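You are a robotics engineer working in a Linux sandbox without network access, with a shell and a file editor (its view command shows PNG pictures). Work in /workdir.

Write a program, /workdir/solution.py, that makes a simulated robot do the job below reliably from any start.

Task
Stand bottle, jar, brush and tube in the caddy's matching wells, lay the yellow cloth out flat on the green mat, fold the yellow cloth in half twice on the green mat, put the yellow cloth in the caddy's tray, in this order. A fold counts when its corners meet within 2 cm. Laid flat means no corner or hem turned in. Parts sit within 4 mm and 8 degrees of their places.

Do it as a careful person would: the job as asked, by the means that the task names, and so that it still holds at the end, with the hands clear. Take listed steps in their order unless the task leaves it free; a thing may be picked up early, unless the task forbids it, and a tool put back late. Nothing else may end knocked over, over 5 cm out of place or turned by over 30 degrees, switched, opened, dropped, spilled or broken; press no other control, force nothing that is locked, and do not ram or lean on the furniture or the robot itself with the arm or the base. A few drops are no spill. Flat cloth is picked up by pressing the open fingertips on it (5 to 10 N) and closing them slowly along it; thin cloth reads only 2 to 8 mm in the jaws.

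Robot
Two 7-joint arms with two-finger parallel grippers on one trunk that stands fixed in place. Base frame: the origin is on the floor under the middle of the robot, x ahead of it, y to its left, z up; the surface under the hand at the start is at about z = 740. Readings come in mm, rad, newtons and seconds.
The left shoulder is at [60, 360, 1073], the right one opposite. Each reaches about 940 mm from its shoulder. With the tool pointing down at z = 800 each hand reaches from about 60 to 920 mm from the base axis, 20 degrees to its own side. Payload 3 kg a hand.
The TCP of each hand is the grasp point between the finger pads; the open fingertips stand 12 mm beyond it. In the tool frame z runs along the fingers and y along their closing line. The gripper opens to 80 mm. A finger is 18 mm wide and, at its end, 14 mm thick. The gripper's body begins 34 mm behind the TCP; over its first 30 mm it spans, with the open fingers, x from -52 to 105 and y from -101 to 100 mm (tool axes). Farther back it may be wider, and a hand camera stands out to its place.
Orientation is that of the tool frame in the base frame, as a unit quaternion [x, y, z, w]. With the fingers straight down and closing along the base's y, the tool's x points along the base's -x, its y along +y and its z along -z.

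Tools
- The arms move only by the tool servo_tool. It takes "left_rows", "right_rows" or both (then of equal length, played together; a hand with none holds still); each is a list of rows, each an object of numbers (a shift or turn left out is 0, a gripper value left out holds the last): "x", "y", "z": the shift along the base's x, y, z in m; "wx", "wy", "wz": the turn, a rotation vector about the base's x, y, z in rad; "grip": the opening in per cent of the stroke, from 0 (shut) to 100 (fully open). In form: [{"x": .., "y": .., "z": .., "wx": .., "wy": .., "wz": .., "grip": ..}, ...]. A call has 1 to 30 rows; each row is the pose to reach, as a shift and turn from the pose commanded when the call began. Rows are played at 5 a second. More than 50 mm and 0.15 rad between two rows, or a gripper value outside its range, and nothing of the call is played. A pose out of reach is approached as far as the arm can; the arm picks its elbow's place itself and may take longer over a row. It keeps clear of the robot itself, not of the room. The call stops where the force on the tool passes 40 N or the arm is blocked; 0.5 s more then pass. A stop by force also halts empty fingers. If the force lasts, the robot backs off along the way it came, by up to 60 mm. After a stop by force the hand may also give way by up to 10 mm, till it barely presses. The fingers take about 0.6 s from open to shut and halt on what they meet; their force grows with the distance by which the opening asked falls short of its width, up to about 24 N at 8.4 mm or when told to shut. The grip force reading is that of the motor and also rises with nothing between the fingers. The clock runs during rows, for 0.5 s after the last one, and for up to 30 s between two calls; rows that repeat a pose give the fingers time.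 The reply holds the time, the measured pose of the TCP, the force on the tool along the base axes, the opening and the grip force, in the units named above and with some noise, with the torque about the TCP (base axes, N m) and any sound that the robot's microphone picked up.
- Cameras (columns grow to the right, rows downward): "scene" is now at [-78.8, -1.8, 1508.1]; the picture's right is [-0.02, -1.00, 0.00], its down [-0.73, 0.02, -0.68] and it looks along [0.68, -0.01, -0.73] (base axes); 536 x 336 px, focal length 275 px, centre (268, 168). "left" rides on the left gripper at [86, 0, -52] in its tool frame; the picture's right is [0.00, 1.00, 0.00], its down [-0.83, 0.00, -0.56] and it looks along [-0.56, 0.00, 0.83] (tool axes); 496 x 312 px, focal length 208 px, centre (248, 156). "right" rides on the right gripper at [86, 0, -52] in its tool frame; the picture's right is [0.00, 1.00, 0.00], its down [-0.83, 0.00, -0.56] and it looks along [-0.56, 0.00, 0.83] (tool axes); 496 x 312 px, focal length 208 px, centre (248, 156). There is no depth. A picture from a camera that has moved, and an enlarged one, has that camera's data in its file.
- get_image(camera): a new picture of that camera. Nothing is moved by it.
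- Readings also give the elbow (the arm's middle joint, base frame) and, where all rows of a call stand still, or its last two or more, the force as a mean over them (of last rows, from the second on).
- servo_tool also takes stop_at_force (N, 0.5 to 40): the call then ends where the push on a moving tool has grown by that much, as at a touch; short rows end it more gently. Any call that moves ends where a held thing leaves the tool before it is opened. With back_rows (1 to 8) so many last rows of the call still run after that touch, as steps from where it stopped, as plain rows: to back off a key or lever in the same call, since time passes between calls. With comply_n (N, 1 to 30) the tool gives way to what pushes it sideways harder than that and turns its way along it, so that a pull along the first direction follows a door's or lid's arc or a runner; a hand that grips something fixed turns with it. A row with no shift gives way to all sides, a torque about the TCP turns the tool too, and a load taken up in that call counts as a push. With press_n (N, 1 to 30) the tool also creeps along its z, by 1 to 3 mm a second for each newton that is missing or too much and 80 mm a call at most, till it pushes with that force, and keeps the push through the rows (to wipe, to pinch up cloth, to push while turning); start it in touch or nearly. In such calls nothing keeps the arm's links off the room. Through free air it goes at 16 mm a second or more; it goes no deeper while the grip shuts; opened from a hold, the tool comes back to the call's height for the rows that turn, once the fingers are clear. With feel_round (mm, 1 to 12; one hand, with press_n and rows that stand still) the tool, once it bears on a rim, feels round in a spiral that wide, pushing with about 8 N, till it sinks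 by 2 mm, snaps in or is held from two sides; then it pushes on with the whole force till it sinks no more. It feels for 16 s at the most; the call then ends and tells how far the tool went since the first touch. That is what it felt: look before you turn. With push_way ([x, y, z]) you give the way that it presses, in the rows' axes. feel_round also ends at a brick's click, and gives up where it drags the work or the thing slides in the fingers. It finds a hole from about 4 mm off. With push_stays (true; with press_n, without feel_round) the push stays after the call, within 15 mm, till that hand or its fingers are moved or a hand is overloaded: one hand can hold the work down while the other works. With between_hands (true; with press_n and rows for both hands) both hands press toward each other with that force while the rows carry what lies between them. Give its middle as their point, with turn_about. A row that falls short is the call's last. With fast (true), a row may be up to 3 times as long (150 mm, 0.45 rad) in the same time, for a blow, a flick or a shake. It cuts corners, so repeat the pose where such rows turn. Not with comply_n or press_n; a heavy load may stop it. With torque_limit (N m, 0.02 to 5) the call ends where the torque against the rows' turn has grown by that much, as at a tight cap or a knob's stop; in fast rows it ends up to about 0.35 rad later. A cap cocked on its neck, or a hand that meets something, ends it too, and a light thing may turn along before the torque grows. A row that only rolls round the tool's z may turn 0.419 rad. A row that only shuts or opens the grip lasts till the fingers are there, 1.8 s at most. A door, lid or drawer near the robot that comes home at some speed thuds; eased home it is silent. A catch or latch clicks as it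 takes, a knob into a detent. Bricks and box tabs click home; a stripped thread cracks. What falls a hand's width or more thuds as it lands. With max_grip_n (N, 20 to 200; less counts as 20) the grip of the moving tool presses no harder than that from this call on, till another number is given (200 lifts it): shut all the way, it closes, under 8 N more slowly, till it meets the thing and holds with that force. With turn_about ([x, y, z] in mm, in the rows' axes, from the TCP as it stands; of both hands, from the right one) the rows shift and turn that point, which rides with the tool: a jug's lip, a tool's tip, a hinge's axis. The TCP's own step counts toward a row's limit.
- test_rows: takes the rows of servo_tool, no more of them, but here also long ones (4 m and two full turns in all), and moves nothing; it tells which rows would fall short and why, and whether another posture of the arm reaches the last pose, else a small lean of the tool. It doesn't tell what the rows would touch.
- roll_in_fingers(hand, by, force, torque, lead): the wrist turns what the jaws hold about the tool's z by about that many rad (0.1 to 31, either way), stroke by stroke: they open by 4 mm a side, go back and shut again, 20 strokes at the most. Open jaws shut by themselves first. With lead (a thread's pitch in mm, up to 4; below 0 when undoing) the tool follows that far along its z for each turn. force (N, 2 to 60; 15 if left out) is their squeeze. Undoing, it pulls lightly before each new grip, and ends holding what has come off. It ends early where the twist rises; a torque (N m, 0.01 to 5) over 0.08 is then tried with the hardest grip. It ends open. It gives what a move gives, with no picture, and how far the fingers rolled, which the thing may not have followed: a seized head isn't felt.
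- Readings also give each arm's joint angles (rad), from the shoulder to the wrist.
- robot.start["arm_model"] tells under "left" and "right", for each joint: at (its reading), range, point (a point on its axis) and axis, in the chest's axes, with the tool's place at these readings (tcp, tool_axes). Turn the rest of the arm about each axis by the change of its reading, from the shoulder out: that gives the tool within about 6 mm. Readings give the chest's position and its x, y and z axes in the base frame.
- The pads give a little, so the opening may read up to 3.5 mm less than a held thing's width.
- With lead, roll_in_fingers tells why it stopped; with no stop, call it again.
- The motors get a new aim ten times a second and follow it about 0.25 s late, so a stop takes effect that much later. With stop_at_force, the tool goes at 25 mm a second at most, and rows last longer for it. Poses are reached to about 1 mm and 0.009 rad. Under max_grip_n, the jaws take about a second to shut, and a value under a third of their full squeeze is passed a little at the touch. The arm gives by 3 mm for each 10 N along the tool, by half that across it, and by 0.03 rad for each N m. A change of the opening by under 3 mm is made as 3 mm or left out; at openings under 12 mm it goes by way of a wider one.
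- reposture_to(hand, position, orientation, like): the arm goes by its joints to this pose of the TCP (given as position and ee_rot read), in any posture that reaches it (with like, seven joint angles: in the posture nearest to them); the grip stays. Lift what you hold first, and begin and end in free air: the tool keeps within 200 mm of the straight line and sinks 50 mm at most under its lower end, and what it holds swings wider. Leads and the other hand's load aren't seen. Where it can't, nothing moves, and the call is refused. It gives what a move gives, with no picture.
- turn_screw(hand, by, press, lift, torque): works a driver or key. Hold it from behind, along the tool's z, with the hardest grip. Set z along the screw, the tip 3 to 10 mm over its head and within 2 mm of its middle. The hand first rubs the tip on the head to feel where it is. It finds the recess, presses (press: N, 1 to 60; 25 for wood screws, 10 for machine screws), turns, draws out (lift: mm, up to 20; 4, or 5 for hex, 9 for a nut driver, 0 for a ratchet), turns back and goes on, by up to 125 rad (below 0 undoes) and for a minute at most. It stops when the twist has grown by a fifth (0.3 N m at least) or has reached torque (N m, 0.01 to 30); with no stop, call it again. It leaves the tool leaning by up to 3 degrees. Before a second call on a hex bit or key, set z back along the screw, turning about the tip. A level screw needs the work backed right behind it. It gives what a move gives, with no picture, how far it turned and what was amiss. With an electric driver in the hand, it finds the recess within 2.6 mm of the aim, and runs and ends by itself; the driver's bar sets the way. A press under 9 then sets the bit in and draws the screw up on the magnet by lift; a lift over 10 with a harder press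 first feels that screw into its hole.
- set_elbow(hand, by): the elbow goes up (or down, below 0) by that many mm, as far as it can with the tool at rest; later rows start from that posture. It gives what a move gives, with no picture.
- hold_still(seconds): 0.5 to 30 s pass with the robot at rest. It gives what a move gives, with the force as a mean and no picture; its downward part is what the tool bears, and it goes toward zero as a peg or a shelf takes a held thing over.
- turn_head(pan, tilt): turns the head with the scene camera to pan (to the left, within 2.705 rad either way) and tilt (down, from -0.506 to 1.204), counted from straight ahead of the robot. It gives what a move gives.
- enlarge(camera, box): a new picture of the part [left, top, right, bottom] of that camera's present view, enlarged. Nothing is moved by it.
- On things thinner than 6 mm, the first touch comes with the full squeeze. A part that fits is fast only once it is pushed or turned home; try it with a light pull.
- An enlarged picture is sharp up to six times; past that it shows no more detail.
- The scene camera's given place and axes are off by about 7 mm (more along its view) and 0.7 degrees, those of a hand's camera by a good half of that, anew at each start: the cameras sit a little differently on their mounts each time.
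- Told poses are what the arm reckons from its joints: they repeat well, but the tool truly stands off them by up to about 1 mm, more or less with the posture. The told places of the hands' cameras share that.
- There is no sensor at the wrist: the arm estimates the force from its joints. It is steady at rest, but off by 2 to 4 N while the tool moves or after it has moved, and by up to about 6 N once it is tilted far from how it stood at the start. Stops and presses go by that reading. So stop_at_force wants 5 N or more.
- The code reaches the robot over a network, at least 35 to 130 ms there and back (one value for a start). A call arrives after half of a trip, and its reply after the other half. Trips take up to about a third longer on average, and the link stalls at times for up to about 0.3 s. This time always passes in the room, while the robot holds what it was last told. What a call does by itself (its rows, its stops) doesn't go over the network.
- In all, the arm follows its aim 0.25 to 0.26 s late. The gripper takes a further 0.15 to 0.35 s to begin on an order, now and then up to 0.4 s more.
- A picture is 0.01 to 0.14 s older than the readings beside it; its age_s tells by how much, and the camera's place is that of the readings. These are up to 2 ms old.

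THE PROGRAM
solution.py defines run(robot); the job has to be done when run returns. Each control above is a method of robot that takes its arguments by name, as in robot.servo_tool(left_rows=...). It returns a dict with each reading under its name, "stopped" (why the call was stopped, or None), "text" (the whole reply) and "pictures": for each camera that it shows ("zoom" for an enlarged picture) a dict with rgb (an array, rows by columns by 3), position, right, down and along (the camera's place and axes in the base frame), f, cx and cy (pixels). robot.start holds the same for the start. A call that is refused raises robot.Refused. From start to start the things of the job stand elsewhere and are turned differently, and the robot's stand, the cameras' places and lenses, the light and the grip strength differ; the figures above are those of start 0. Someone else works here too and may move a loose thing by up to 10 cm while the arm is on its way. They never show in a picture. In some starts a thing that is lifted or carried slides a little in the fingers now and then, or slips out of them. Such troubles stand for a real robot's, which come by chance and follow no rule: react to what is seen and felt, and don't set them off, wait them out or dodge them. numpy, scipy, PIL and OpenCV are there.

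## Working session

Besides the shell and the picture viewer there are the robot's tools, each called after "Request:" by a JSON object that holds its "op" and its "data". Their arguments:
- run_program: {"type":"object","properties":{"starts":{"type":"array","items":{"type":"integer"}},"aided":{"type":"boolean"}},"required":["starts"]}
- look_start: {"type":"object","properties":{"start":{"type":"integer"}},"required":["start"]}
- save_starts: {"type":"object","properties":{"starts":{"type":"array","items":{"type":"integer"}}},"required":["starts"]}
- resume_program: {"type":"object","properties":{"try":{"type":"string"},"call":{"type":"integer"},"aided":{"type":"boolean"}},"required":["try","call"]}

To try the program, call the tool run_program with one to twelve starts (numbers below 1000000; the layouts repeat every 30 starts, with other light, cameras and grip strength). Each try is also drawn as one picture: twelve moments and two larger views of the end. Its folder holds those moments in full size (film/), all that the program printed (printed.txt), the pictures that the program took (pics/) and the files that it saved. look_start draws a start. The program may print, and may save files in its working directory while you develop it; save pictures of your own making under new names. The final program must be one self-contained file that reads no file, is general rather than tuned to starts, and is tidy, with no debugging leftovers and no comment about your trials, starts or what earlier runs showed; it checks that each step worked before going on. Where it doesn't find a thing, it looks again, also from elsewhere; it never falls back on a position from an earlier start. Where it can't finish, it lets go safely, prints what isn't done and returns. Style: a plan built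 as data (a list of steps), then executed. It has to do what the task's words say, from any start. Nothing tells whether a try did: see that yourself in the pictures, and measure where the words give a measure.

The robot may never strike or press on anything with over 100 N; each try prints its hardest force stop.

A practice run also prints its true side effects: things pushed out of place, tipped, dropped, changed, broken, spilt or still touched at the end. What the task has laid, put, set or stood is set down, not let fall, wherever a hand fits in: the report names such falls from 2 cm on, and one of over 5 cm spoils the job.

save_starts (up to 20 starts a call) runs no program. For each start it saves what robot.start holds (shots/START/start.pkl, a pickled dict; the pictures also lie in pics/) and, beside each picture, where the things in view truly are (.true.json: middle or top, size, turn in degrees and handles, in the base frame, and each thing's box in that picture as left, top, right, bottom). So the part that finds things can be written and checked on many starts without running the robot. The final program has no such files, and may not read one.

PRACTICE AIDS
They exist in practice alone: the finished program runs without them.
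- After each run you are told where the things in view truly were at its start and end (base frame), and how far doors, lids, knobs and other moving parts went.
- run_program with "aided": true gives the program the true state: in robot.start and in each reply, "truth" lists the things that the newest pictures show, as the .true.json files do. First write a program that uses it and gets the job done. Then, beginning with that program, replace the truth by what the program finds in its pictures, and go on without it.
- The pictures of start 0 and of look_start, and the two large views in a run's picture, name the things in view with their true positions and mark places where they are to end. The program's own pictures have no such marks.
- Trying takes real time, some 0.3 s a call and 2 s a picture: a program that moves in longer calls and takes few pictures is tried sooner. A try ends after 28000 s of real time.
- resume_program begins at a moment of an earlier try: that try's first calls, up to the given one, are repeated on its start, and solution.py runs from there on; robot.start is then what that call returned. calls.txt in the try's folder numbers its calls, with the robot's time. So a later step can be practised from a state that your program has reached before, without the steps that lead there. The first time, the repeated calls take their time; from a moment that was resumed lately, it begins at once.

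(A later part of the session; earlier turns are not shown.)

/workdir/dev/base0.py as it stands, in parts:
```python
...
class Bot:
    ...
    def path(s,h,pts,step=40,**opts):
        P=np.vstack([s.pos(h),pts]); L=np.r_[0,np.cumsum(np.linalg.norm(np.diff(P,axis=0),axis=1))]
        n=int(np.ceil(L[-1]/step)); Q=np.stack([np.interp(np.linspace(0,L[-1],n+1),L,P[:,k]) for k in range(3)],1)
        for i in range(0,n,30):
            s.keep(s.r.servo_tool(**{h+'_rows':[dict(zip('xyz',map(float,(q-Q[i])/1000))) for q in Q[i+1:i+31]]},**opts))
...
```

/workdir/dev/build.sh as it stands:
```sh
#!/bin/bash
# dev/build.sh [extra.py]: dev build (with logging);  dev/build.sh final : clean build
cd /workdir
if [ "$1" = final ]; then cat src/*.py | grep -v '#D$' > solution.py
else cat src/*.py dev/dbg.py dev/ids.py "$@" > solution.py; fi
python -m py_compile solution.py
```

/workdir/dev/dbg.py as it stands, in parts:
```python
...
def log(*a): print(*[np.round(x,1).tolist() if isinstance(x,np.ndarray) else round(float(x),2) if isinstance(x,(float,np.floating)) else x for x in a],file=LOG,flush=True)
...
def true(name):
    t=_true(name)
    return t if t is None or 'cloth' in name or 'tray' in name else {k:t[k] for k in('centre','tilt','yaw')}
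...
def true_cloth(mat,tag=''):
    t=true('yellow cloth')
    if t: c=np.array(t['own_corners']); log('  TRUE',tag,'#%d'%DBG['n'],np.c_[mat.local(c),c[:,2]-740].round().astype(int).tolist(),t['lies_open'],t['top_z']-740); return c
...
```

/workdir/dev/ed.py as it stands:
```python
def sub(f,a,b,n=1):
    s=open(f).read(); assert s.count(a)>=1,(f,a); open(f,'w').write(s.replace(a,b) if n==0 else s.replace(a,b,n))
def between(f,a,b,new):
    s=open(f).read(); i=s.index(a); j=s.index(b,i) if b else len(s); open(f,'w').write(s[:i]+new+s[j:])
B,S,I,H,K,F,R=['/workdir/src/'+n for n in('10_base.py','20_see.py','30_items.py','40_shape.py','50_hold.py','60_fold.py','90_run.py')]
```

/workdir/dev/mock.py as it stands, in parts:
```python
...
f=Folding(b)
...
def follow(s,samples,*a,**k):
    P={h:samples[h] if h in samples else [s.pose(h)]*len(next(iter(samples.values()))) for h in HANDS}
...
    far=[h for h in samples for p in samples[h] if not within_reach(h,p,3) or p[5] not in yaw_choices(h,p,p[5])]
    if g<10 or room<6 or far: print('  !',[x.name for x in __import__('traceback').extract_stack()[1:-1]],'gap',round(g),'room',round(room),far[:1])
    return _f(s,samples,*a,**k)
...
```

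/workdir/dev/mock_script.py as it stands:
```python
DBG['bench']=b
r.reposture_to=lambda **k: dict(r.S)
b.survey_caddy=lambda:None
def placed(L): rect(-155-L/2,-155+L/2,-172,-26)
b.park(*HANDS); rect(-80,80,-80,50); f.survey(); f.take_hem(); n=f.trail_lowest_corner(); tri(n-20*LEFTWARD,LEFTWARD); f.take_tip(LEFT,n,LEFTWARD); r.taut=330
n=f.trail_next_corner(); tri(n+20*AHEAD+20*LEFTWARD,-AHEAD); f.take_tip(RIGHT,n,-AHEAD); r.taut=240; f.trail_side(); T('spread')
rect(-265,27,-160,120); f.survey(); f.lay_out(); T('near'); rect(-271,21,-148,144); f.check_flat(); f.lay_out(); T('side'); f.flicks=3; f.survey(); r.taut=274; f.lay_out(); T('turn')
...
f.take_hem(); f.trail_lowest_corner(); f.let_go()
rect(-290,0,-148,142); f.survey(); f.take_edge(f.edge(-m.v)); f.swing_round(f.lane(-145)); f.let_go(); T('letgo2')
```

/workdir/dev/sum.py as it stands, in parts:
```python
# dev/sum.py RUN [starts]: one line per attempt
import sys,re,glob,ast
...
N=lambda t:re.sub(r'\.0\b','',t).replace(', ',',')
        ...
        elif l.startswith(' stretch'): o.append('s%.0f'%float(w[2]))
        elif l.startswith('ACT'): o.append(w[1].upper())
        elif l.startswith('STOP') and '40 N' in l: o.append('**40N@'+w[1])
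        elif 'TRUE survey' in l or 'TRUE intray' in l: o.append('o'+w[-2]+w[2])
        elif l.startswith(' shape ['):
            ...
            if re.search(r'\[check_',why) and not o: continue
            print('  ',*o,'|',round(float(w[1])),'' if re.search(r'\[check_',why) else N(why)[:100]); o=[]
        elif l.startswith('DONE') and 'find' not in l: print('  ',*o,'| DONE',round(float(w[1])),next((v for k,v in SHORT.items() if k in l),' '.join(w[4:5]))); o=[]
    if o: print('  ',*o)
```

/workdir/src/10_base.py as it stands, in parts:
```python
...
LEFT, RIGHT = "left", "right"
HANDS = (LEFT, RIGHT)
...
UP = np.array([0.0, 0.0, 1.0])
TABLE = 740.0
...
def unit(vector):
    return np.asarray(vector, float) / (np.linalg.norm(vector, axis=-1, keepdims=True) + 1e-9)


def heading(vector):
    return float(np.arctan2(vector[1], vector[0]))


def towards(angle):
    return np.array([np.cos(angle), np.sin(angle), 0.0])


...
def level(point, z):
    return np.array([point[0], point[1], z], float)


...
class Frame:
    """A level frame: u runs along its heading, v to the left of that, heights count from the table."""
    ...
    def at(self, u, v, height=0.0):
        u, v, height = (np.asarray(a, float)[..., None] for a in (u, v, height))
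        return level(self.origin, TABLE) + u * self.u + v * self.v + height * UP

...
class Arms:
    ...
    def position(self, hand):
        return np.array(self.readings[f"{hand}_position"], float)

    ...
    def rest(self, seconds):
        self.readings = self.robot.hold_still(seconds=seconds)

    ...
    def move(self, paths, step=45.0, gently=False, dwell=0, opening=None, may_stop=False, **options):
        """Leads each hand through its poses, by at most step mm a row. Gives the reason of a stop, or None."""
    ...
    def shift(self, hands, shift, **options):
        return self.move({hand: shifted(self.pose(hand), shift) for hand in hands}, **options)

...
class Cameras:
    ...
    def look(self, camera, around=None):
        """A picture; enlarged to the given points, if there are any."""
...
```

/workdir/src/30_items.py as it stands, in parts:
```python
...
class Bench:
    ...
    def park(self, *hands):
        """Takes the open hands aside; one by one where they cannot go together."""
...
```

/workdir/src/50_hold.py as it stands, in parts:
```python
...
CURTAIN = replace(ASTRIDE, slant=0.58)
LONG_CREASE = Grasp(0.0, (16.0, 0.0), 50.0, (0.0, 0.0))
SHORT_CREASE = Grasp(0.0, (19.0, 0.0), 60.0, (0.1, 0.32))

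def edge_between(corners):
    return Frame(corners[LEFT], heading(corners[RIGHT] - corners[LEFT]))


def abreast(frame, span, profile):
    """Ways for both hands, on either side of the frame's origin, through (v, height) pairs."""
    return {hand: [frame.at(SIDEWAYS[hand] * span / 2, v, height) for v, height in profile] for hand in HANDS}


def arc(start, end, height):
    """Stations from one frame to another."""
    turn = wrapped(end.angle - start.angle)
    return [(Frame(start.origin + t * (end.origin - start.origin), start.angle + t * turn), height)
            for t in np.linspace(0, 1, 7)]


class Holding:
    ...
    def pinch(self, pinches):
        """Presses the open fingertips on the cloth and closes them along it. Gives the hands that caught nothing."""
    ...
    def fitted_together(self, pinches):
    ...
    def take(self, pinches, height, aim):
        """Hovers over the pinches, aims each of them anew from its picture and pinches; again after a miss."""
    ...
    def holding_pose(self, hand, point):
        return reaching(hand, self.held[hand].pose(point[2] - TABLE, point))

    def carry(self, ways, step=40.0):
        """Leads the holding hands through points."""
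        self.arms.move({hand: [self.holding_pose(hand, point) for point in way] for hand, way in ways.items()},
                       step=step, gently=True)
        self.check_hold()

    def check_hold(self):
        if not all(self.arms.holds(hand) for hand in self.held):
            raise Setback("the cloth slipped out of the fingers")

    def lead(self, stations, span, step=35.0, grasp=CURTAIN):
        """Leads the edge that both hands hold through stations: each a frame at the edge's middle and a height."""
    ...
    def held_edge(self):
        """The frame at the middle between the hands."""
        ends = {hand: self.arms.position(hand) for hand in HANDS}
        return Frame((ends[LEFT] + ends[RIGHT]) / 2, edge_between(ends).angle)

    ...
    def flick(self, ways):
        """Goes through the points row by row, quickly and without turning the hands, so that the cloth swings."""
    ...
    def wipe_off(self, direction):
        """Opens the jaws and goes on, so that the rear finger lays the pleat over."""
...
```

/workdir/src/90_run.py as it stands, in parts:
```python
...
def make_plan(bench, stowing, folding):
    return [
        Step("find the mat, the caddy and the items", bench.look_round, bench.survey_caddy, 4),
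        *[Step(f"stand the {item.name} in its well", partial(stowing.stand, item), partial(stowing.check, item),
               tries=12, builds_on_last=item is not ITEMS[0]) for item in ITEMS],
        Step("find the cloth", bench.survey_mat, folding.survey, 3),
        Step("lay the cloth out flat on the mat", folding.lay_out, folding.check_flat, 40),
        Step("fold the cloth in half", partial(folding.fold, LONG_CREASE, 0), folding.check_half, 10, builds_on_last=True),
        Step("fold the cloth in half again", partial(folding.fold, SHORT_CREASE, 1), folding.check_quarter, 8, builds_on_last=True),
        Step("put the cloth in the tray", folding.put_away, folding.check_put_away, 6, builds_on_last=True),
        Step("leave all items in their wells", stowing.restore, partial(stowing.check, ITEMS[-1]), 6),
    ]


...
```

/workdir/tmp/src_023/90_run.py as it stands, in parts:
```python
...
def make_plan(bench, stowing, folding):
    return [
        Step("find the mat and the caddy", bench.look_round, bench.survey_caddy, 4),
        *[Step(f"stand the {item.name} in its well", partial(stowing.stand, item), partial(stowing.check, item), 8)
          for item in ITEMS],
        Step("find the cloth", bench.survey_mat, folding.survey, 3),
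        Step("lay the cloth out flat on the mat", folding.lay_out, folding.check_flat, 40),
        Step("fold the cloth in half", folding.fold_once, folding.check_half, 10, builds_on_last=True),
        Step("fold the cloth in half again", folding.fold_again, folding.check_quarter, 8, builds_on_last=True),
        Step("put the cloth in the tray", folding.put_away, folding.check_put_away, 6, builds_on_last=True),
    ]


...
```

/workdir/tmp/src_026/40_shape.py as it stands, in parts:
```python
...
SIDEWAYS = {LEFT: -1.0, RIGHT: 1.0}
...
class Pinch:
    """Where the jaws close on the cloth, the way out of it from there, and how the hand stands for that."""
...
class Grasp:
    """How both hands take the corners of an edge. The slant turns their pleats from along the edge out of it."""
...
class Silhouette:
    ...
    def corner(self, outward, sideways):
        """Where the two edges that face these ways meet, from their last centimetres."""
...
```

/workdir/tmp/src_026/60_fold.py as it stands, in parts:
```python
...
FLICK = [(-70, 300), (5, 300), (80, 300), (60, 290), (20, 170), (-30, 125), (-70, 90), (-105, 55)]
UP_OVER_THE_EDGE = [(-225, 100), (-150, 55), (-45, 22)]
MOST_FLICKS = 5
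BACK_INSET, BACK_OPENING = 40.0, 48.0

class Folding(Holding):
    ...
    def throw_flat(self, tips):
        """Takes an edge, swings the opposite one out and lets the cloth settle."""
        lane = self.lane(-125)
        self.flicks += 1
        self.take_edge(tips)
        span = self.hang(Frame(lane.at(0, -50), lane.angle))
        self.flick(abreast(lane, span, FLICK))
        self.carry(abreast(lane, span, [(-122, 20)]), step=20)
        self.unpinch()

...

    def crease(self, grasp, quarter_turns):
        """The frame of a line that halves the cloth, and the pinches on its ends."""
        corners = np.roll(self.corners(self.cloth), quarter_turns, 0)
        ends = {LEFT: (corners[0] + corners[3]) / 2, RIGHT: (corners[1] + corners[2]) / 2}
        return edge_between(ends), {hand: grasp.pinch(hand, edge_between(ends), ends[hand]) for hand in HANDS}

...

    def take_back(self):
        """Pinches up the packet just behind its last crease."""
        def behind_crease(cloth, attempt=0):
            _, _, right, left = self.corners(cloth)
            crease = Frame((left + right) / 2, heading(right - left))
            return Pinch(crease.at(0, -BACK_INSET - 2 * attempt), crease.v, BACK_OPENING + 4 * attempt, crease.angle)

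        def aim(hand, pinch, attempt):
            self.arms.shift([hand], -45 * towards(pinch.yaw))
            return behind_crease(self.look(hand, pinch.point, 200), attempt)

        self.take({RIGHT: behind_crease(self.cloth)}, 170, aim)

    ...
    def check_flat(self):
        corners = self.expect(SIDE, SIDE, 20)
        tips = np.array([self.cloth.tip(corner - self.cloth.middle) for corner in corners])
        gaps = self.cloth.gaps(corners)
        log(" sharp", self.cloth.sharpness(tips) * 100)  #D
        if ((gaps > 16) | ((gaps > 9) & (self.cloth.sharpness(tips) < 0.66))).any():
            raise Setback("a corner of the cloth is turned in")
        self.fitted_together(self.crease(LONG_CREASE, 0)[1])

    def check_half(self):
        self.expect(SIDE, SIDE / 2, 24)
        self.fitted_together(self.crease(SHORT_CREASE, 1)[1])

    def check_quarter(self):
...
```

```bash
cd /workdir; for s in 0 5 7 9 17; do echo == $s; grep -E "TEXT" runs/031_start$s/log.txt | head -3; done; cat dev/off.py; cat dev/ik.py | head -60
```

```text
== 0
TEXT 640.7 left hand out of reach, approached as far as the arm can: row 10 (row 10: the arm would meet the other arm; short by 5.0 mm and 0.035 rad)
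== 5
TEXT 794.9 left hand out of reach, approached as far as the arm can: row 10 (row 10: the arm would meet the other arm; short by 14.0 mm and 0.122 rad)
== 7
TEXT 466.9 left hand out of reach, approached as far as the arm can: row 12 (row 12: the arm would meet the other arm; short by 5.0 mm and 0.035 rad)
== 9
TEXT 397.9 left hand out of reach, approached as far as the arm can: row 10 (row 10: the arm would meet the other arm; short by 15.0 mm and 0.122 rad)
== 17
TEXT 525.1 left hand out of reach, approached as far as the arm can: row 11 (row 11: the arm would meet the other arm; short by 13.0 mm and 0.105 rad)
# offline helpers: from off import *
import glob,pickle,os,sys
_src=''.join(open(f).read() for f in sorted(glob.glob('/workdir/src/*.py')))
exec(_src)
np.set_printoptions(precision=1,suppress=True,linewidth=170)
def log(*a): pass
def load(f,white=None):
    p=pickle.load(open(f,'rb')); v=View(p,0,p.get('white',white)); v.hidden=p['hidden'].astype(np.float32); v.truth=p['truth']; v.state=p['state']; v.cam=p['cam']; return v
def true(v,name):
    for t in v.truth or []:
        if name in t['name']: return t
def save(name,im): cv2.imwrite('/workdir/tmp/'+name+'.png',np.clip(im,0,255).astype(np.uint8)[...,::-1] if im.ndim==3 else np.clip(im,0,255).astype(np.uint8))
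def tile(ims,cols,name='s',w=None):
    ims=[np.dstack([i]*3) if i.ndim==2 else i for i in ims]
    if w: ims=[cv2.resize(np.float32(i),(w,int(w*i.shape[0]/i.shape[1])),interpolation=cv2.INTER_AREA if w<i.shape[1] else cv2.INTER_CUBIC) for i in ims]
    H=max(i.shape[0] for i in ims); W=max(i.shape[1] for i in ims); out=np.zeros((H*-(-len(ims)//cols),W*cols,3))
    for k,i in enumerate(ims): out[k//cols*H:k//cols*H+i.shape[0],k%cols*W:k%cols*W+i.shape[1]]=i
    save(name,out)
import pickle,numpy as np,sys
from scipy.spatial.transform import Rotation as Rot
from scipy.optimize import least_squares
DOWN = Rot.from_quat([0, 1, 0, 0])
def rot_of(p): return Rot.from_rotvec([p[4], -p[3], 0]) * Rot.from_euler('z', p[5]) * DOWN
def pose(xyz, yaw, tilt=0.0, toward=0.0): return np.r_[xyz, tilt*np.cos(toward), tilt*np.sin(toward), yaw]
AM=pickle.load(open('/workdir/shots/0/start.pkl','rb'))['arm_model']
def rv(a,t):
    K=np.array([[0,-a[2],a[1]],[a[2],0,-a[0]],[-a[1],a[0],0]]); return np.eye(3)+np.sin(t)*K+(1-np.cos(t))*K@K
def fk(h,q,full=False):
    m=AM[h]; R=np.eye(3); t=np.zeros(3); P=[];A=[]
    for i in range(7):
        a=np.array(m['axis'][i]); a=a/np.linalg.norm(a); p=np.array(m['point'][i])+[0,0,1073]
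        P.append(R@p+t); A.append(R@a)
        Ri=rv(a,q[i]-m['at'][i]); t=t+R@(p-Ri@p); R=R@Ri
    X=R@(np.array(m['tcp'])+[0,0,1073])+t; Rt=R@np.array(m['tool_axes']).T
    return (X,Rt,np.array(P),np.array(A)) if full else (X,Rt)
def ik(h,p,q0,it=40):
    lim=np.array(AM[h]['range']); q=np.array(q0,float); Rg=rot_of(p).as_matrix(); mid=lim.mean(1); half=(lim[:,1]-lim[:,0])/2
    for _ in range(it):
        X,R,P,A=fk(h,q,True); e=np.r_[(p[:3]-X)/300,Rot.from_matrix(Rg@R.T).as_rotvec()]
        J=np.vstack([np.cross(A,X-P).T/300,A.T]); Ji=J.T@np.linalg.inv(J@J.T+1e-3*np.eye(6))
        g=-((q-mid)/half)**7*0.3
        dq=Ji@e+(np.eye(7)-np.linalg.pinv(J)@J)@g; dq*=min(1,0.2/np.abs(dq).max()); q=np.clip(q+dq,lim[:,0],lim[:,1])
    X,R=fk(h,q); return q,np.linalg.norm(X-p[:3]),np.linalg.norm(Rot.from_matrix(Rg@R.T).as_rotvec()),np.min(np.r_[q-lim[:,0],lim[:,1]-q])
def follow(h,ways,q=None,n=8):
    if q is None: q=np.array(AM[h]['at'])
    p=pose(fk(h,AM[h]['at'])[0],0)
    for w in ways:
        for t in np.linspace(0,1,n+1)[1:]: q,e,er,m=ik(h,p+(w-p)*t,q,8)
        p=w
    return ik(h,p,q,30)
U=np.array([.7071,-.7071,0]); V=np.array([.7071,.7071,0]); Z=np.array([0,0,1.])
def M(u,v,z): return np.array([827,-191,740.])+u*U+v*V+[0,0,z]
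if __name__=='__main__':
  for h,azs in (('left',(-30,-60,-90,-120,-150)),('right',(20,50,80,110,140))):
    for z in (180,300):
      for tilt in (45,60,75,90):
        out=[]
        for az in azs:
            a=np.radians(az); q,e,er,m=follow(h,[pose(M(-220,-20,z),a,np.radians(tilt),a)])
            out.append(f'{az}: {e:3.0f} {er:.2f} m{m:.2f}')
        print(h,z,tilt,' | '.join(out))
```

```bash
cd /workdir; awk '$1>374 && $1<400' runs/031_start9/trace.txt | cut -c1-260; grep -n -A22 "DONE 375\|DONE 374" runs/031_start9/log.txt | cut -c1-220; cat dev/stub.py
```

```text
380.6 20  l [687.8, -114.1, 899.7] F[0.9, -2.3, 0.3] w60.1 g0.1 r [608.8, -190.8, 899.9] F[0.9, 0.1, 1.6] w60.1 g0.2 
383.6 6  l [684.9, -114.9, 782.4] F[-0.5, -1.0, 1.2] w60.1 g0.0 r [609.2, -189.6, 781.6] F[0.5, -0.6, 0.3] w60.1 g0.1 
385.6 5 {'stop_at_force': 15} l [683.2, -116.9, 761.6] F[0.7, -1.3, 1.0] w60.1 g0.0 r [609.3, -188.4, 762.3] F[1.2, -0.9, 0.5] w60.1 g0.2 
387.4 6 {'press_n': 10.0} l [683.1, -117.8, 755.1] F[-0.2, -0.9, 10.1] w60.1 g0.1 r [611.9, -186.7, 756.8] F[-0.9, -0.2, 9.7] w60.1 g0.1 
390.8 2 {'press_n': 10.0, 'max_grip_n': 20} l [683.0, -118.3, 755.2] F[-1.1, -0.9, 10.7] w6.1 g18.0 r [613.1, -186.2, 757.0] F[0.7, 0.7, 11.1] w11.1 g18.1 
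391.5 2  l [682.8, -118.7, 755.9] F[-0.4, -1.1, 1.1] w6.1 g17.8 r [613.4, -185.9, 757.3] F[1.0, 0.6, 2.5] w10.7 g16.2 stopped in row 2 (left hand): the arm was blocked (arm near the other arm); the commanded pose is now the measured one
392.5 2 {'max_grip_n': 200} l [682.8, -118.5, 755.8] F[-0.7, -1.8, 1.5] w6.1 g18.1 r [613.6, -185.7, 757.2] F[0.5, 1.1, 3.4] w7.8 g25.9 
395.3 11  l [683.3, -118.0, 914.3] F[-0.7, -1.4, -1.2] w4.8 g40.9 r [613.0, -186.3, 913.9] F[0.6, -0.7, 0.1] w7.1 g22.4 
397.9 15  l [582.6, -163.6, 915.2] F[1.2, -1.6, -0.1] w4.6 g40.7 r [600.4, -261.7, 915.5] F[-1.0, 2.3, 0.7] w4.2 g11.0 
399.9 17  l [621.8, -115.1, 1031.7] F[0.5, -1.9, -0.8] w4.6 g40.6 r [654.4, -293.2, 1031.5] F[0.7, 0.5, 1.0] w0.0 g31.5 stopped in row 7 (right hand): the held thing left the tool; the commanded pose is now the measured one
136:DONE 375.1 fold the cloth in half
137-  TRUE aim #62 [[-306, -165, 4], [-297, -170, 6], [-11, -166, 2], [-13, -166, 1]] 0.49 12.0
138-  TRUE aim #63 [[-306, -165, 4], [-297, -170, 6], [-11, -166, 2], [-13, -166, 1]] 0.49 12.0
139-STOP 391.5 stopped in row 2 (left hand): the arm was blocked (arm near the other arm); the commanded 
140-  TRUE pinched #64 [[-281, -160, 4], [-272, -165, 7], [-32, -159, 2], [-34, -160, 1]] 0.42 23.0
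141- pinch left 392.5 [-157.2, -46.4] 60.0 lean 0.1 z 15.1 w 6.1 18.1 OK
142- pinch right 392.5 [-158.4, -151.4] 60.0 lean 0.32 z 16.8 w 7.8 25.9 OK
143-  TRUE lifted #65 [[-163, -146, 26], [-165, -163, 51], [-146, -144, 34], [-157, -144, 26]] 0.08 180.0
144-TEXT 397.9 left hand out of reach, approached as far as the arm can: row 10 (row 10: the arm would meet the other arm; short by 15.0 mm and 0.122 rad)
145-SETBACK 397.9 fold the cloth in half : an arm fell short of its aim ['fold', 'lead', 'move']
146-STOP 399.9 stopped in row 7 (right hand): the held thing left the tool; the commanded pose is now the
147- unwound left 422.6 [-0.3, -0.5, 0.2, 2.6, 0.1, 1.0, -0.2]
148-  TRUE survey #67 [[-144, -132, 1], [-160, -157, 1], [-137, 40, 1], [-153, -79, 2]] 0.25 48.0
149- shape [[-238.0, -129.0], [-104.0, -159.0], [-137.0, 58.0], [-256.0, 13.0]] sides [138.0, 219.0, 128.0, 143.0] stray 34 gaps [1.0, 47.0, 11.0, 8.0] trueoff [83.0, 49.0, 18.0, 122.0] meet [30.0, 53.0, 78.0, 120.0, 171
150-SETBACK 424.9 fold the cloth in half : the sides of the cloth measure 128, 138, 143, 219 mm ['check_half', 'expect']
151-  TRUE survey #69 [[-144, -132, 1], [-160, -157, 1], [-137, 40, 1], [-153, -79, 2]] 0.25 48.0
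152- shape [[-239.0, -127.0], [-103.0, -159.0], [-136.0, 59.0], [-256.0, 14.0]] sides [140.0, 220.0, 128.0, 142.0] stray 35 gaps [1.0, 48.0, 11.0, 8.0] trueoff [85.0, 49.0, 19.0, 122.0] meet [30.0, 53.0, 78.0, 120.0, 171
153-SETBACK 426.4 lay the cloth out flat : the sides of the cloth measure 128, 140, 142, 220 mm ['check_flat', 'expect']
154-ACT spread
155-  TRUE pinched #70 [[-138, -145, 1], [-156, -168, 1], [-141, 47, 2], [-139, -95, 1]] 0.24 55.0
156- pinch right 439.7 [-136.4, -92.9] 42.0 lean 0.0 z 15.8 w 4.2 40.7 OK
157-  TRUE pinched #71 [[-144, -154, 1], [-163, -187, 1], [-148, 49, 1], [-155, -81, 1]] 0.27 40.0
158- pinch right 453.8 [-222.8, -136.0] 42.0 lean 0.0 z 16.8 w 2.9 40.4 OK
import sys; sys.path.insert(0,'/workdir/dev')
from off import *
class Rb: start={}
def bench_at(origin,angle=-np.pi/4,stowed=(),extra=()):
    b=Bench(Rb()); b.caddy=Frame(np.array([*origin,740.]),angle)
    START={BOTTLE:(-55,50),JAR:(50,-50),BRUSH:(-50,-55),TUBE:(45,50)}
    for it in ITEMS: b.bodies[it]=Body(it,b.caddy.at(*(it.well if it in stowed else START[it]),FLOOR),UP)
    for body in extra: b.bodies[body.item]=body
    return b,Stowing(b)
def lying(item,middle,deg,tilt=90):
    a=np.sin(np.radians(tilt))*towards(np.radians(deg))+np.cos(np.radians(tilt))*UP; return Body(item,np.array(middle,float)-item.height/2*a,a)
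```

```bash
cd /workdir; grep -h -B3 "DONE.*in half$" runs/031_start*/log.txt | grep "TRUE survey" | cut -c1-150; echo; grep -h "SETBACK.*check_half" -B2 runs/031_start*/log.txt | grep "TRUE survey" | awk '$(NF-1)>0.45 && $(NF-1)<0.56' | cut -c1-150|sort -u; grep -h "^ shape" -B1 runs/031_start9/log.txt | head -20 | cut -c1-230; cat dev/mock.py | head -50
```

```text
  TRUE survey #102 [[-7, -168, 1], [-8, -170, 2], [-295, -164, 19], [-301, -164, 4]] 0.5 19.0
  TRUE survey #129 [[-5, -168, 9], [-7, -165, 3], [-302, -172, 1], [-292, -177, 8]] 0.49 13.0
  TRUE survey #81 [[-300, -169, 8], [-10, -170, 8], [-9, -167, 2], [-303, -166, 1]] 0.51 13.0
  TRUE survey #74 [[-311, -161, 1], [-298, -168, 10], [-9, -169, 6], [-14, -167, 2]] 0.51 18.0
  TRUE survey #124 [[-6, -170, 4], [-298, -175, 2], [-306, -170, 1], [-11, -170, 1]] 0.49 13.0
  TRUE survey #70 [[-298, -172, 11], [-11, -173, 7], [-9, -168, 3], [-304, -168, 1]] 0.52 14.0
  TRUE survey #61 [[-306, -165, 4], [-297, -170, 6], [-11, -166, 2], [-13, -166, 1]] 0.49 12.0

  TRUE survey #121 [[-314, -158, 1], [-298, -173, 3], [-9, -172, 4], [-18, -170, 5]] 0.5 17.0
  TRUE survey #66 [[-304, -184, 6], [-13, -184, 10], [-3, -149, 1], [-298, -150, 1]] 0.55 16.0
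  TRUE survey #92 [[-14, -166, 6], [-22, -167, 1], [-316, -157, 3], [-300, -168, 1]] 0.5 20.0
  TRUE survey #31 [[6, 85, 1], [49, 5, 1], [17, -74, 4], [-115, -25, 1]] 0.21 55.0
 shape [[-140.0, -37.0], [-44.0, -97.0], [119.0, -4.0], [37.0, 81.0]] sides [113.0, 188.0, 118.0, 213.0] stray 25 gaps [25.0, 29.0, 27.0, 1.0] trueoff [28.0, 65.0, 70.0, 31.0] meet [85.0, 91.0, 140.0, 159.0, 163.0, 166.0] area 191
--
  TRUE survey #44 [[-202, 146, 1], [-255, -137, 7], [35, -162, 1], [-120, 64, 1]] 0.66 34.0
 shape none 561
--
  TRUE survey #53 [[-281, 122, 2], [-269, -160, 4], [16, -153, 1], [5, 128, 1]] 0.96 11.0
 shape [[-274.0, -163.0], [16.0, -162.0], [8.0, 126.0], [-279.0, 127.0]] sides [290.0, 288.0, 287.0, 290.0] stray 8 gaps [6.0, 7.0, 4.0, 9.0] trueoff [6.0, 9.0, 4.0, 6.0] meet [282.0, 282.0, 285.0, 286.0, 397.0, 405.0] area 830
--
  TRUE survey #61 [[-306, -165, 4], [-297, -170, 6], [-11, -166, 2], [-13, -166, 1]] 0.49 12.0
 shape [[-307.0, -171.0], [-8.0, -172.0], [-8.0, -25.0], [-302.0, -23.0]] sides [298.0, 147.0, 294.0, 149.0] stray 6 gaps [7.0, 6.0, 1.0, 2.0] trueoff [7.0, 6.0, 142.0, 142.0] meet [3.0, 11.0, 284.0, 286.0, 293.0, 296.0] area 443
--
  TRUE survey #67 [[-144, -132, 1], [-160, -157, 1], [-137, 40, 1], [-153, -79, 2]] 0.25 48.0
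 shape [[-238.0, -129.0], [-104.0, -159.0], [-137.0, 58.0], [-256.0, 13.0]] sides [138.0, 219.0, 128.0, 143.0] stray 34 gaps [1.0, 47.0, 11.0, 8.0] trueoff [83.0, 49.0, 18.0, 122.0] meet [30.0, 53.0, 78.0, 120.0, 171.0, 198.0] are
--
  TRUE survey #69 [[-144, -132, 1], [-160, -157, 1], [-137, 40, 1], [-153, -79, 2]] 0.25 48.0
 shape [[-239.0, -127.0], [-103.0, -159.0], [-136.0, 59.0], [-256.0, 14.0]] sides [140.0, 220.0, 128.0, 142.0] stray 35 gaps [1.0, 48.0, 11.0, 8.0] trueoff [85.0, 49.0, 19.0, 122.0] meet [30.0, 53.0, 78.0, 120.0, 171.0, 198.0] are
--
  TRUE survey #80 [[-217, 199, 1], [-108, -36, 12], [-71, 35, 21], [-183, 66, 16]] 0.28 33.0
 shape [[-53.0, -88.0], [33.0, 3.0], [-187.0, 208.0], [-222.0, 111.0]] sides [125.0, 301.0, 103.0, 261.0] stray 40 gaps [57.0, 20.0, 10.0, 24.0] trueoff [76.0, 109.0, 31.0, 60.0] meet [80.0, 116.0, 126.0, 138.0, 220.0, 259.0] area
# smoke test of the motion code with a kinematic stand-in: python dev/mock.py [dx dy]
import sys,os,pickle; os.makedirs('/workdir/tmp/mock',exist_ok=True); os.chdir('/workdir/tmp/mock')
exec(open('/workdir/solution.py').read())
def keep(*a): pass
class Fake:
    class Refused(Exception): pass
    def __init__(s):
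        s.start=pickle.load(open('/workdir/shots/0/start.pkl','rb')); s.S={k:v for k,v in s.start.items() if k not in('pictures','arm_model')}; s.S.update(stopped=None,text=''); s.poly=None; s.least=1e9; s.taut=240
    def servo_tool(s,left_rows=None,right_rows=None,**o):
        n=0; P={}
        for h,rows in ((LEFT,left_rows),(RIGHT,right_rows)):
            if not rows: continue
            assert 1<=len(rows)<=30 and n in(0,len(rows)); n=len(rows); k=3 if o.get('fast') else 1
            A=np.array([[0]*6]+[[r.get(c,0) for c in('x','y','z','wx','wy','wz')] for r in rows],float)
            assert np.linalg.norm(np.diff(A[:,:3],axis=0),axis=1).max()<=.05*k,'row too long'
            R=Rotation.from_rotvec(A[:,3:]); assert (R[1:]*R[:-1].inv()).magnitude().max()<=.15*k,'row turns too far'
            s.S[h+'_position']=list(np.array(s.S[h+'_position'])+1000*A[-1,:3]); s.S[h+'_ee_rot']=list((R[-1]*Rotation.from_quat(s.S[h+'_ee_rot'])).as_quat())
            if o.get('press_n'): s.S[h+'_position'][2]=754
            g=[r['grip'] for r in rows if 'grip' in r]
            if g: assert 0<=min(g) and max(g)<=100; s.S[h+'_gripper_width']=max(g[-1]*.8,2.2); s.S[h+'_grip_force']=24*(g[-1]==0)
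        if o.get('stop_at_force')==6 and right_rows and abs(right_rows[-1].get('z',0))<1e-6:
            d=np.subtract(s.S['right_position'],s.S['left_position']); s.S['right_position']=list(s.S['left_position']+unit(d)*s.taut); return dict(s.S,stopped='force')
        s.S['time']+=n*.2+.5; return dict(s.S)
    def hold_still(s,seconds): s.S['time']+=seconds; return dict(s.S)
    def pic(s,camera):
        if camera=='scene': p=dict(s.start['pictures']['scene'])
        else:
            R=Rotation.from_quat(s.S[camera+'_ee_rot']); p=dict(position=s.S[camera+'_position']+R.apply([86,0,-52]),right=R.apply([0,1,0]),down=R.apply([-.829,0,-.559]),along=R.apply([-.559,0,.829]),f=208,cx=248,cy=156,rgb=np.zeros((312,496,3)))
        v=View(p,0,np.ones(3)); px=np.stack(np.meshgrid(np.arange(v.rgb.shape[1]),np.arange(v.rgb.shape[0])),-1)+.5; X=v.on_level(px,742)[...,:2]
        im=np.full(v.rgb.shape,200,np.uint8); inside=v.rays(px)[...,2]<0
        for a,b in zip(s.poly,np.roll(s.poly,-1,0)): inside&=(b[0]-a[0])*(X[...,1]-a[1])-(b[1]-a[1])*(X[...,0]-a[0])>0
        im[inside]=(210,170,30); p['rgb']=im; return p
    def get_image(s,camera): return dict(s.S,pictures={camera:s.pic(camera)})
    def enlarge(s,camera,box): return dict(s.S,pictures={'zoom':s.pic(camera)})
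d=np.array([*map(float,sys.argv[1:3])] or [0,0])
r=Fake(); b=Bench(r); b.mat=m=Frame(np.array([827,-191.])+d,-np.pi/4); b.mat_half=np.array([310,185.]); b.caddy=Frame(m.at(-435,-54),m.angle); b.bodies={i:Body(i,b.caddy.at(*i.well,FLOOR),UP) for i in ITEMS}
b.cameras.white={c:np.full(3,200.) for c in('scene',LEFT,RIGHT)}
f=Folding(b)
def rect(u0,u1,v0,v1): r.poly=m.at([u0,u1,u1,u0],[v0,v0,v1,v1])
def tri(tip,d): r.poly=np.array([tip,tip-150*d+140*across(d),tip-150*d-140*across(d)])
_f=Arms.follow
def follow(s,samples,*a,**k):
    P={h:samples[h] if h in samples else [s.pose(h)]*len(next(iter(samples.values()))) for h in HANDS}
    g=min(gap_between({LEFT:l,RIGHT:q}) for l,q in zip(P[LEFT],P[RIGHT])); room=min(b.room(np.vstack(hand_points(p,s.width(h)))) for h in samples for p in samples[h])
    far=[h for h in samples for p in samples[h] if not within_reach(h,p,3) or p[5] not in yaw_choices(h,p,p[5])]
    if g<10 or room<6 or far: print('  !',[x.name for x in __import__('traceback').extract_stack()[1:-1]],'gap',round(g),'room',round(room),far[:1])
    return _f(s,samples,*a,**k)
Arms.follow=follow
def T(n): print(n,round(r.S['time']))
exec(open('/workdir/dev/mock_script.py').read())
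```

```bash
cd /workdir; cat dev/mock_script.py; python - <<'E'
import sys; sys.path.insert(0,'/workdir/dev')
from ed import *
between(F,'    def crease(self, grasp, quarter_turns):','    def take_back(self):','''    def crease(self):
        """The frame of the line that halves the flat cloth, and the pinches on its ends."""
        corners = self.corners(self.cloth)
        ends = {LEFT: (corners[0] + corners[3]) / 2, RIGHT: (corners[1] + corners[2]) / 2}
        return edge_between(ends), {hand: CREASE.pinch(hand, edge_between(ends), ends[hand]) for hand in HANDS}

    def fold(self):
        """Lifts the crease, so that the halves hang back to back, and draws them up over the table's edge together."""
        lane = self.lane(-155)
        crease, pinches = self.crease()

        def aim(hand, pinch, attempt):
            cloth = self.look(hand, pinch.point, 200)
            corners = [cloth.corner(sign * crease.v, SIDEWAYS[hand] * crease.u) for sign in (-1, 1)]
            return replace(CREASE.pinch(hand, crease, np.mean(corners, 0)), opening=CREASE.opening + 4 * attempt)

        self.flicks = MOST_FLICKS
        self.take(pinches, 160, aim)
        span = self.arms.span()
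        self.carry({hand: [level(self.arms.position(hand), TABLE + 175)] for hand in HANDS}, step=20)
        self.cameras.look("scene"); true_cloth(self.bench.mat, "lifted")  #D
        self.lead(arc(self.held_edge(), Frame(lane.at(0, UP_OVER_THE_EDGE[0][0]), lane.angle), 175), span, 25, CREASE)
        self.cameras.look("scene"); true_cloth(self.bench.mat, "preedge")  #D
        self.carry(abreast(lane, span, UP_OVER_THE_EDGE), step=20)
        self.cameras.look("scene"); true_cloth(self.bench.mat, "drawn")  #D
        self.wipe_off(lane.v)

    def astride_middle(self, cloth, attempt=0):
        """A pinch whose pleat runs across the middle of the folded strip."""
        corners = self.corners(cloth)
        crosswise = unit(corners[2:].mean(0) - corners[:2].mean(0))
        return Pinch(corners.mean(0), crosswise, MIDDLE_OPENING + 4 * attempt, heading(crosswise))

    def fold_again(self):
        """The same with the strip, which is narrow enough for one hand."""
        def aim(hand, pinch, attempt):
            self.arms.shift([hand], -45 * towards(pinch.yaw))
            return self.astride_middle(self.look(hand, pinch.point, 220), attempt)

        lane = self.lane(-155)
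        self.bench.park(LEFT)
        self.take({RIGHT: self.astride_middle(self.cloth)}, 190, aim)
        self.carry({RIGHT: [level(self.arms.position(RIGHT), TABLE + 175)]}, step=20)
        self.cameras.look("scene"); true_cloth(self.bench.mat, "lifted")  #D
        self.held[RIGHT].yaw = lane.angle
        self.carry({RIGHT: [lane.at(0, UP_OVER_THE_EDGE[0][0], 175)]}, step=10)
        self.cameras.look("scene"); true_cloth(self.bench.mat, "preedge")  #D
        self.carry({RIGHT: [lane.at(0, v, height) for v, height in UP_OVER_THE_EDGE]}, step=20)
        self.cameras.look("scene"); true_cloth(self.bench.mat, "drawn")  #D
        self.wipe_off(lane.v)

''')
sub(F,'self.fitted_together(self.crease(LONG_CREASE, 0)[1])','self.fitted_together(self.crease()[1])')
sub(F,'''        self.fitted_together(self.crease(SHORT_CREASE, 1)[1])
''','')
sub(F,'BACK_INSET, BACK_OPENING = 40.0, 48.0','MIDDLE_OPENING = 54.0\nBACK_INSET, BACK_OPENING = 40.0, 48.0')
sub(K,'''LONG_CREASE = Grasp(0.0, (16.0, 0.0), 50.0, (0.0, 0.0))
SHORT_CREASE = Grasp(0.0, (19.0, 0.0), 60.0, (0.1, 0.32))''','''CREASE = Grasp(0.0, (16.0, 0.0), 50.0, (0.0, 0.0))''')
sub(R,'partial(folding.fold, LONG_CREASE, 0)','folding.fold')
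sub(R,'partial(folding.fold, SHORT_CREASE, 1)','folding.fold_again')
sub(F,'''        self.flick(abreast(lane, span, FLICK))''','''        shake_test(self, lane, span)  #D
        self.flick(abreast(lane, span, FLICK))''')
E
cat >> dev/dbg.py <<'E'
def shake_test(f,lane,span): pass
E
cat > dev/x_shake.py <<'E'
TIME_LIMIT=330; ITEMS_TOO=False
def VARIANT(s): return {'MIDDLE_OPENING':[54.,46.,62.][s%3]}
SHAKES={'A':[(-90,340)]+[(-20,340),(-160,340)]*3+[(-90,340)]*2,
        'B':[(-110,450)]+[(-110,305),(-110,450)]*4+[(-110,450)],
        'C':[(-90,340)]+[(-20,340),(-20,340),(-160,340),(-160,340)]*2+[(-90,340)]*2}
def hanging(f,tag):
    m=f.bench.mat; mid=(f.arms.position(LEFT)+f.arms.position(RIGHT))/2
    f.cameras.look('scene',np.array([mid+a*m.u+b*UP for a in(-170,170) for b in(-310,20)])); t=true('yellow cloth')
    if not t: log('HANG',tag,'none'); return
    c=np.array(t['own_corners']); c=c[np.argsort(c[:,2])[:2]]; c=c[np.argsort(c@m.u)]-mid
    log('HANG',tag,'#%d'%DBG['n'],np.c_[c@m.u,c@m.v,c[:,2]].round().astype(int).tolist()); return c
def shake_test(f,lane,span):
    order=['ABC','BCA','CAB'][DBG['sid']%3]; f.arms.rest(1.0); c=hanging(f,'pre')
    if c is not None and c[:,2].max()<-262: return
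    for k in order:
        samples={}
        for hand,way in abreast(lane,span,SHAKES[k]).items():
            far=max((f.holding_pose(hand,p) for p in way),key=lambda p:np.hypot(*p[3:5]))
            samples[hand]=[np.r_[p,far[3:]] for p in way]
        f.arms.move({h:p[0] for h,p in samples.items()},step=35,gently=True)
        f.arms.follow(samples,fast=True); f.check_hold(); f.arms.rest(3.0); c=hanging(f,k)
        if c is not None and c[:,2].max()<-262: return
E
sed -i 's/f.fold(LONG_CREASE, *0)/f.fold()/; s/f.fold(SHORT_CREASE, *1)/f.fold_again()/' dev/mock_script.py; dev/build.sh dev/x_shake.py; sed -i "s/^def keep(\*a): pass/def keep(*a): pass\nDBG['sid']=0/" dev/mock.py; python dev/mock.py
```

```text
DBG['bench']=b
r.reposture_to=lambda **k: dict(r.S)
b.survey_caddy=lambda:None
def placed(L): rect(-155-L/2,-155+L/2,-172,-26)
b.park(*HANDS); rect(-80,80,-80,50); f.survey(); f.take_hem(); n=f.trail_lowest_corner(); tri(n-20*LEFTWARD,LEFTWARD); f.take_tip(LEFT,n,LEFTWARD); r.taut=330
n=f.trail_next_corner(); tri(n+20*AHEAD+20*LEFTWARD,-AHEAD); f.take_tip(RIGHT,n,-AHEAD); r.taut=240; f.trail_side(); T('spread')
rect(-265,27,-160,120); f.survey(); f.lay_out(); T('near'); rect(-271,21,-148,144); f.check_flat(); f.lay_out(); T('side'); f.flicks=3; f.survey(); r.taut=274; f.lay_out(); T('turn')
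f.survey(); f.fold(LONG_CREASE,0); T('fold1'); placed(292); f.check_half(); print({h:(round(p.yaw,2),p.lean) for h,p in f.fitted_together(f.crease(SHORT_CREASE,1)[1]).items()})
f.fold(SHORT_CREASE,1); T('fold2'); placed(146); f.check_quarter(); f.put_away(); T('tray'); rect(-508,-362,-127,19); f.check_put_away(); f.survey()
f.take_hem(); f.trail_lowest_corner(); f.let_go()
rect(-290,0,-148,142); f.survey(); f.take_edge(f.edge(-m.v)); f.swing_round(f.lane(-145)); f.let_go(); T('letgo2')
spread 71
near 124
side 180
turn 210
fold1 240Traceback (most recent call last):
  File "/workdir/dev/mock.py", line 51, in <module>
    exec(open('/workdir/dev/mock_script.py').read())
    ~~~~^^^^^^^^^^^^^^^^^^^^^^^^^^^^^^^^^^^^^^^^^^^^
  File "<string>", line 8, in <module>
NameError: name 'SHORT_CREASE' is not defined
```

```bash
cd /workdir; python - <<'E'
import re
s=open('dev/mock_script.py').read()
s=re.sub(r"; print\(\{h:\(round\(p.yaw.*\n","\n",s); open('dev/mock_script.py','w').write(s)
s=open('dev/sum.py').read()
s=s.replace("        elif l.startswith('ACT')","        elif l.startswith('HANG'): o.append(N(w[1]+''.join(w[2:])))\n        elif l.startswith('ACT')")
s=s.replace("            print('  ',*o,'|',round(float(w[1])),'' if","            if not [x for x in o if not x.startswith('o')] and why==last: o=[]; continue\n            last=why\n            if 'stand the' in l: o=[]; continue\n            print('  ',*o,'|',round(float(w[1])),'' if").replace("o=[]\n    for l","o=[]; last=''\n    for l").replace("and 'find' not in l:","and 'stand the' in l: o=[]\n        elif l.startswith('DONE') and 'find' not in l:")
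s=s.replace("o.append('o'+w[-2]+w[2])","o.append('o'+w[-2]+w[2]) if not(o and o[-1].startswith('o'+w[-2])) else 0")
open('dev/sum.py','w').write(s)
E
python dev/mock.py
```

```text
spread 71
near 124
side 180
turn 210
fold1 240
fold2 271
tray 298
letgo2 366
```

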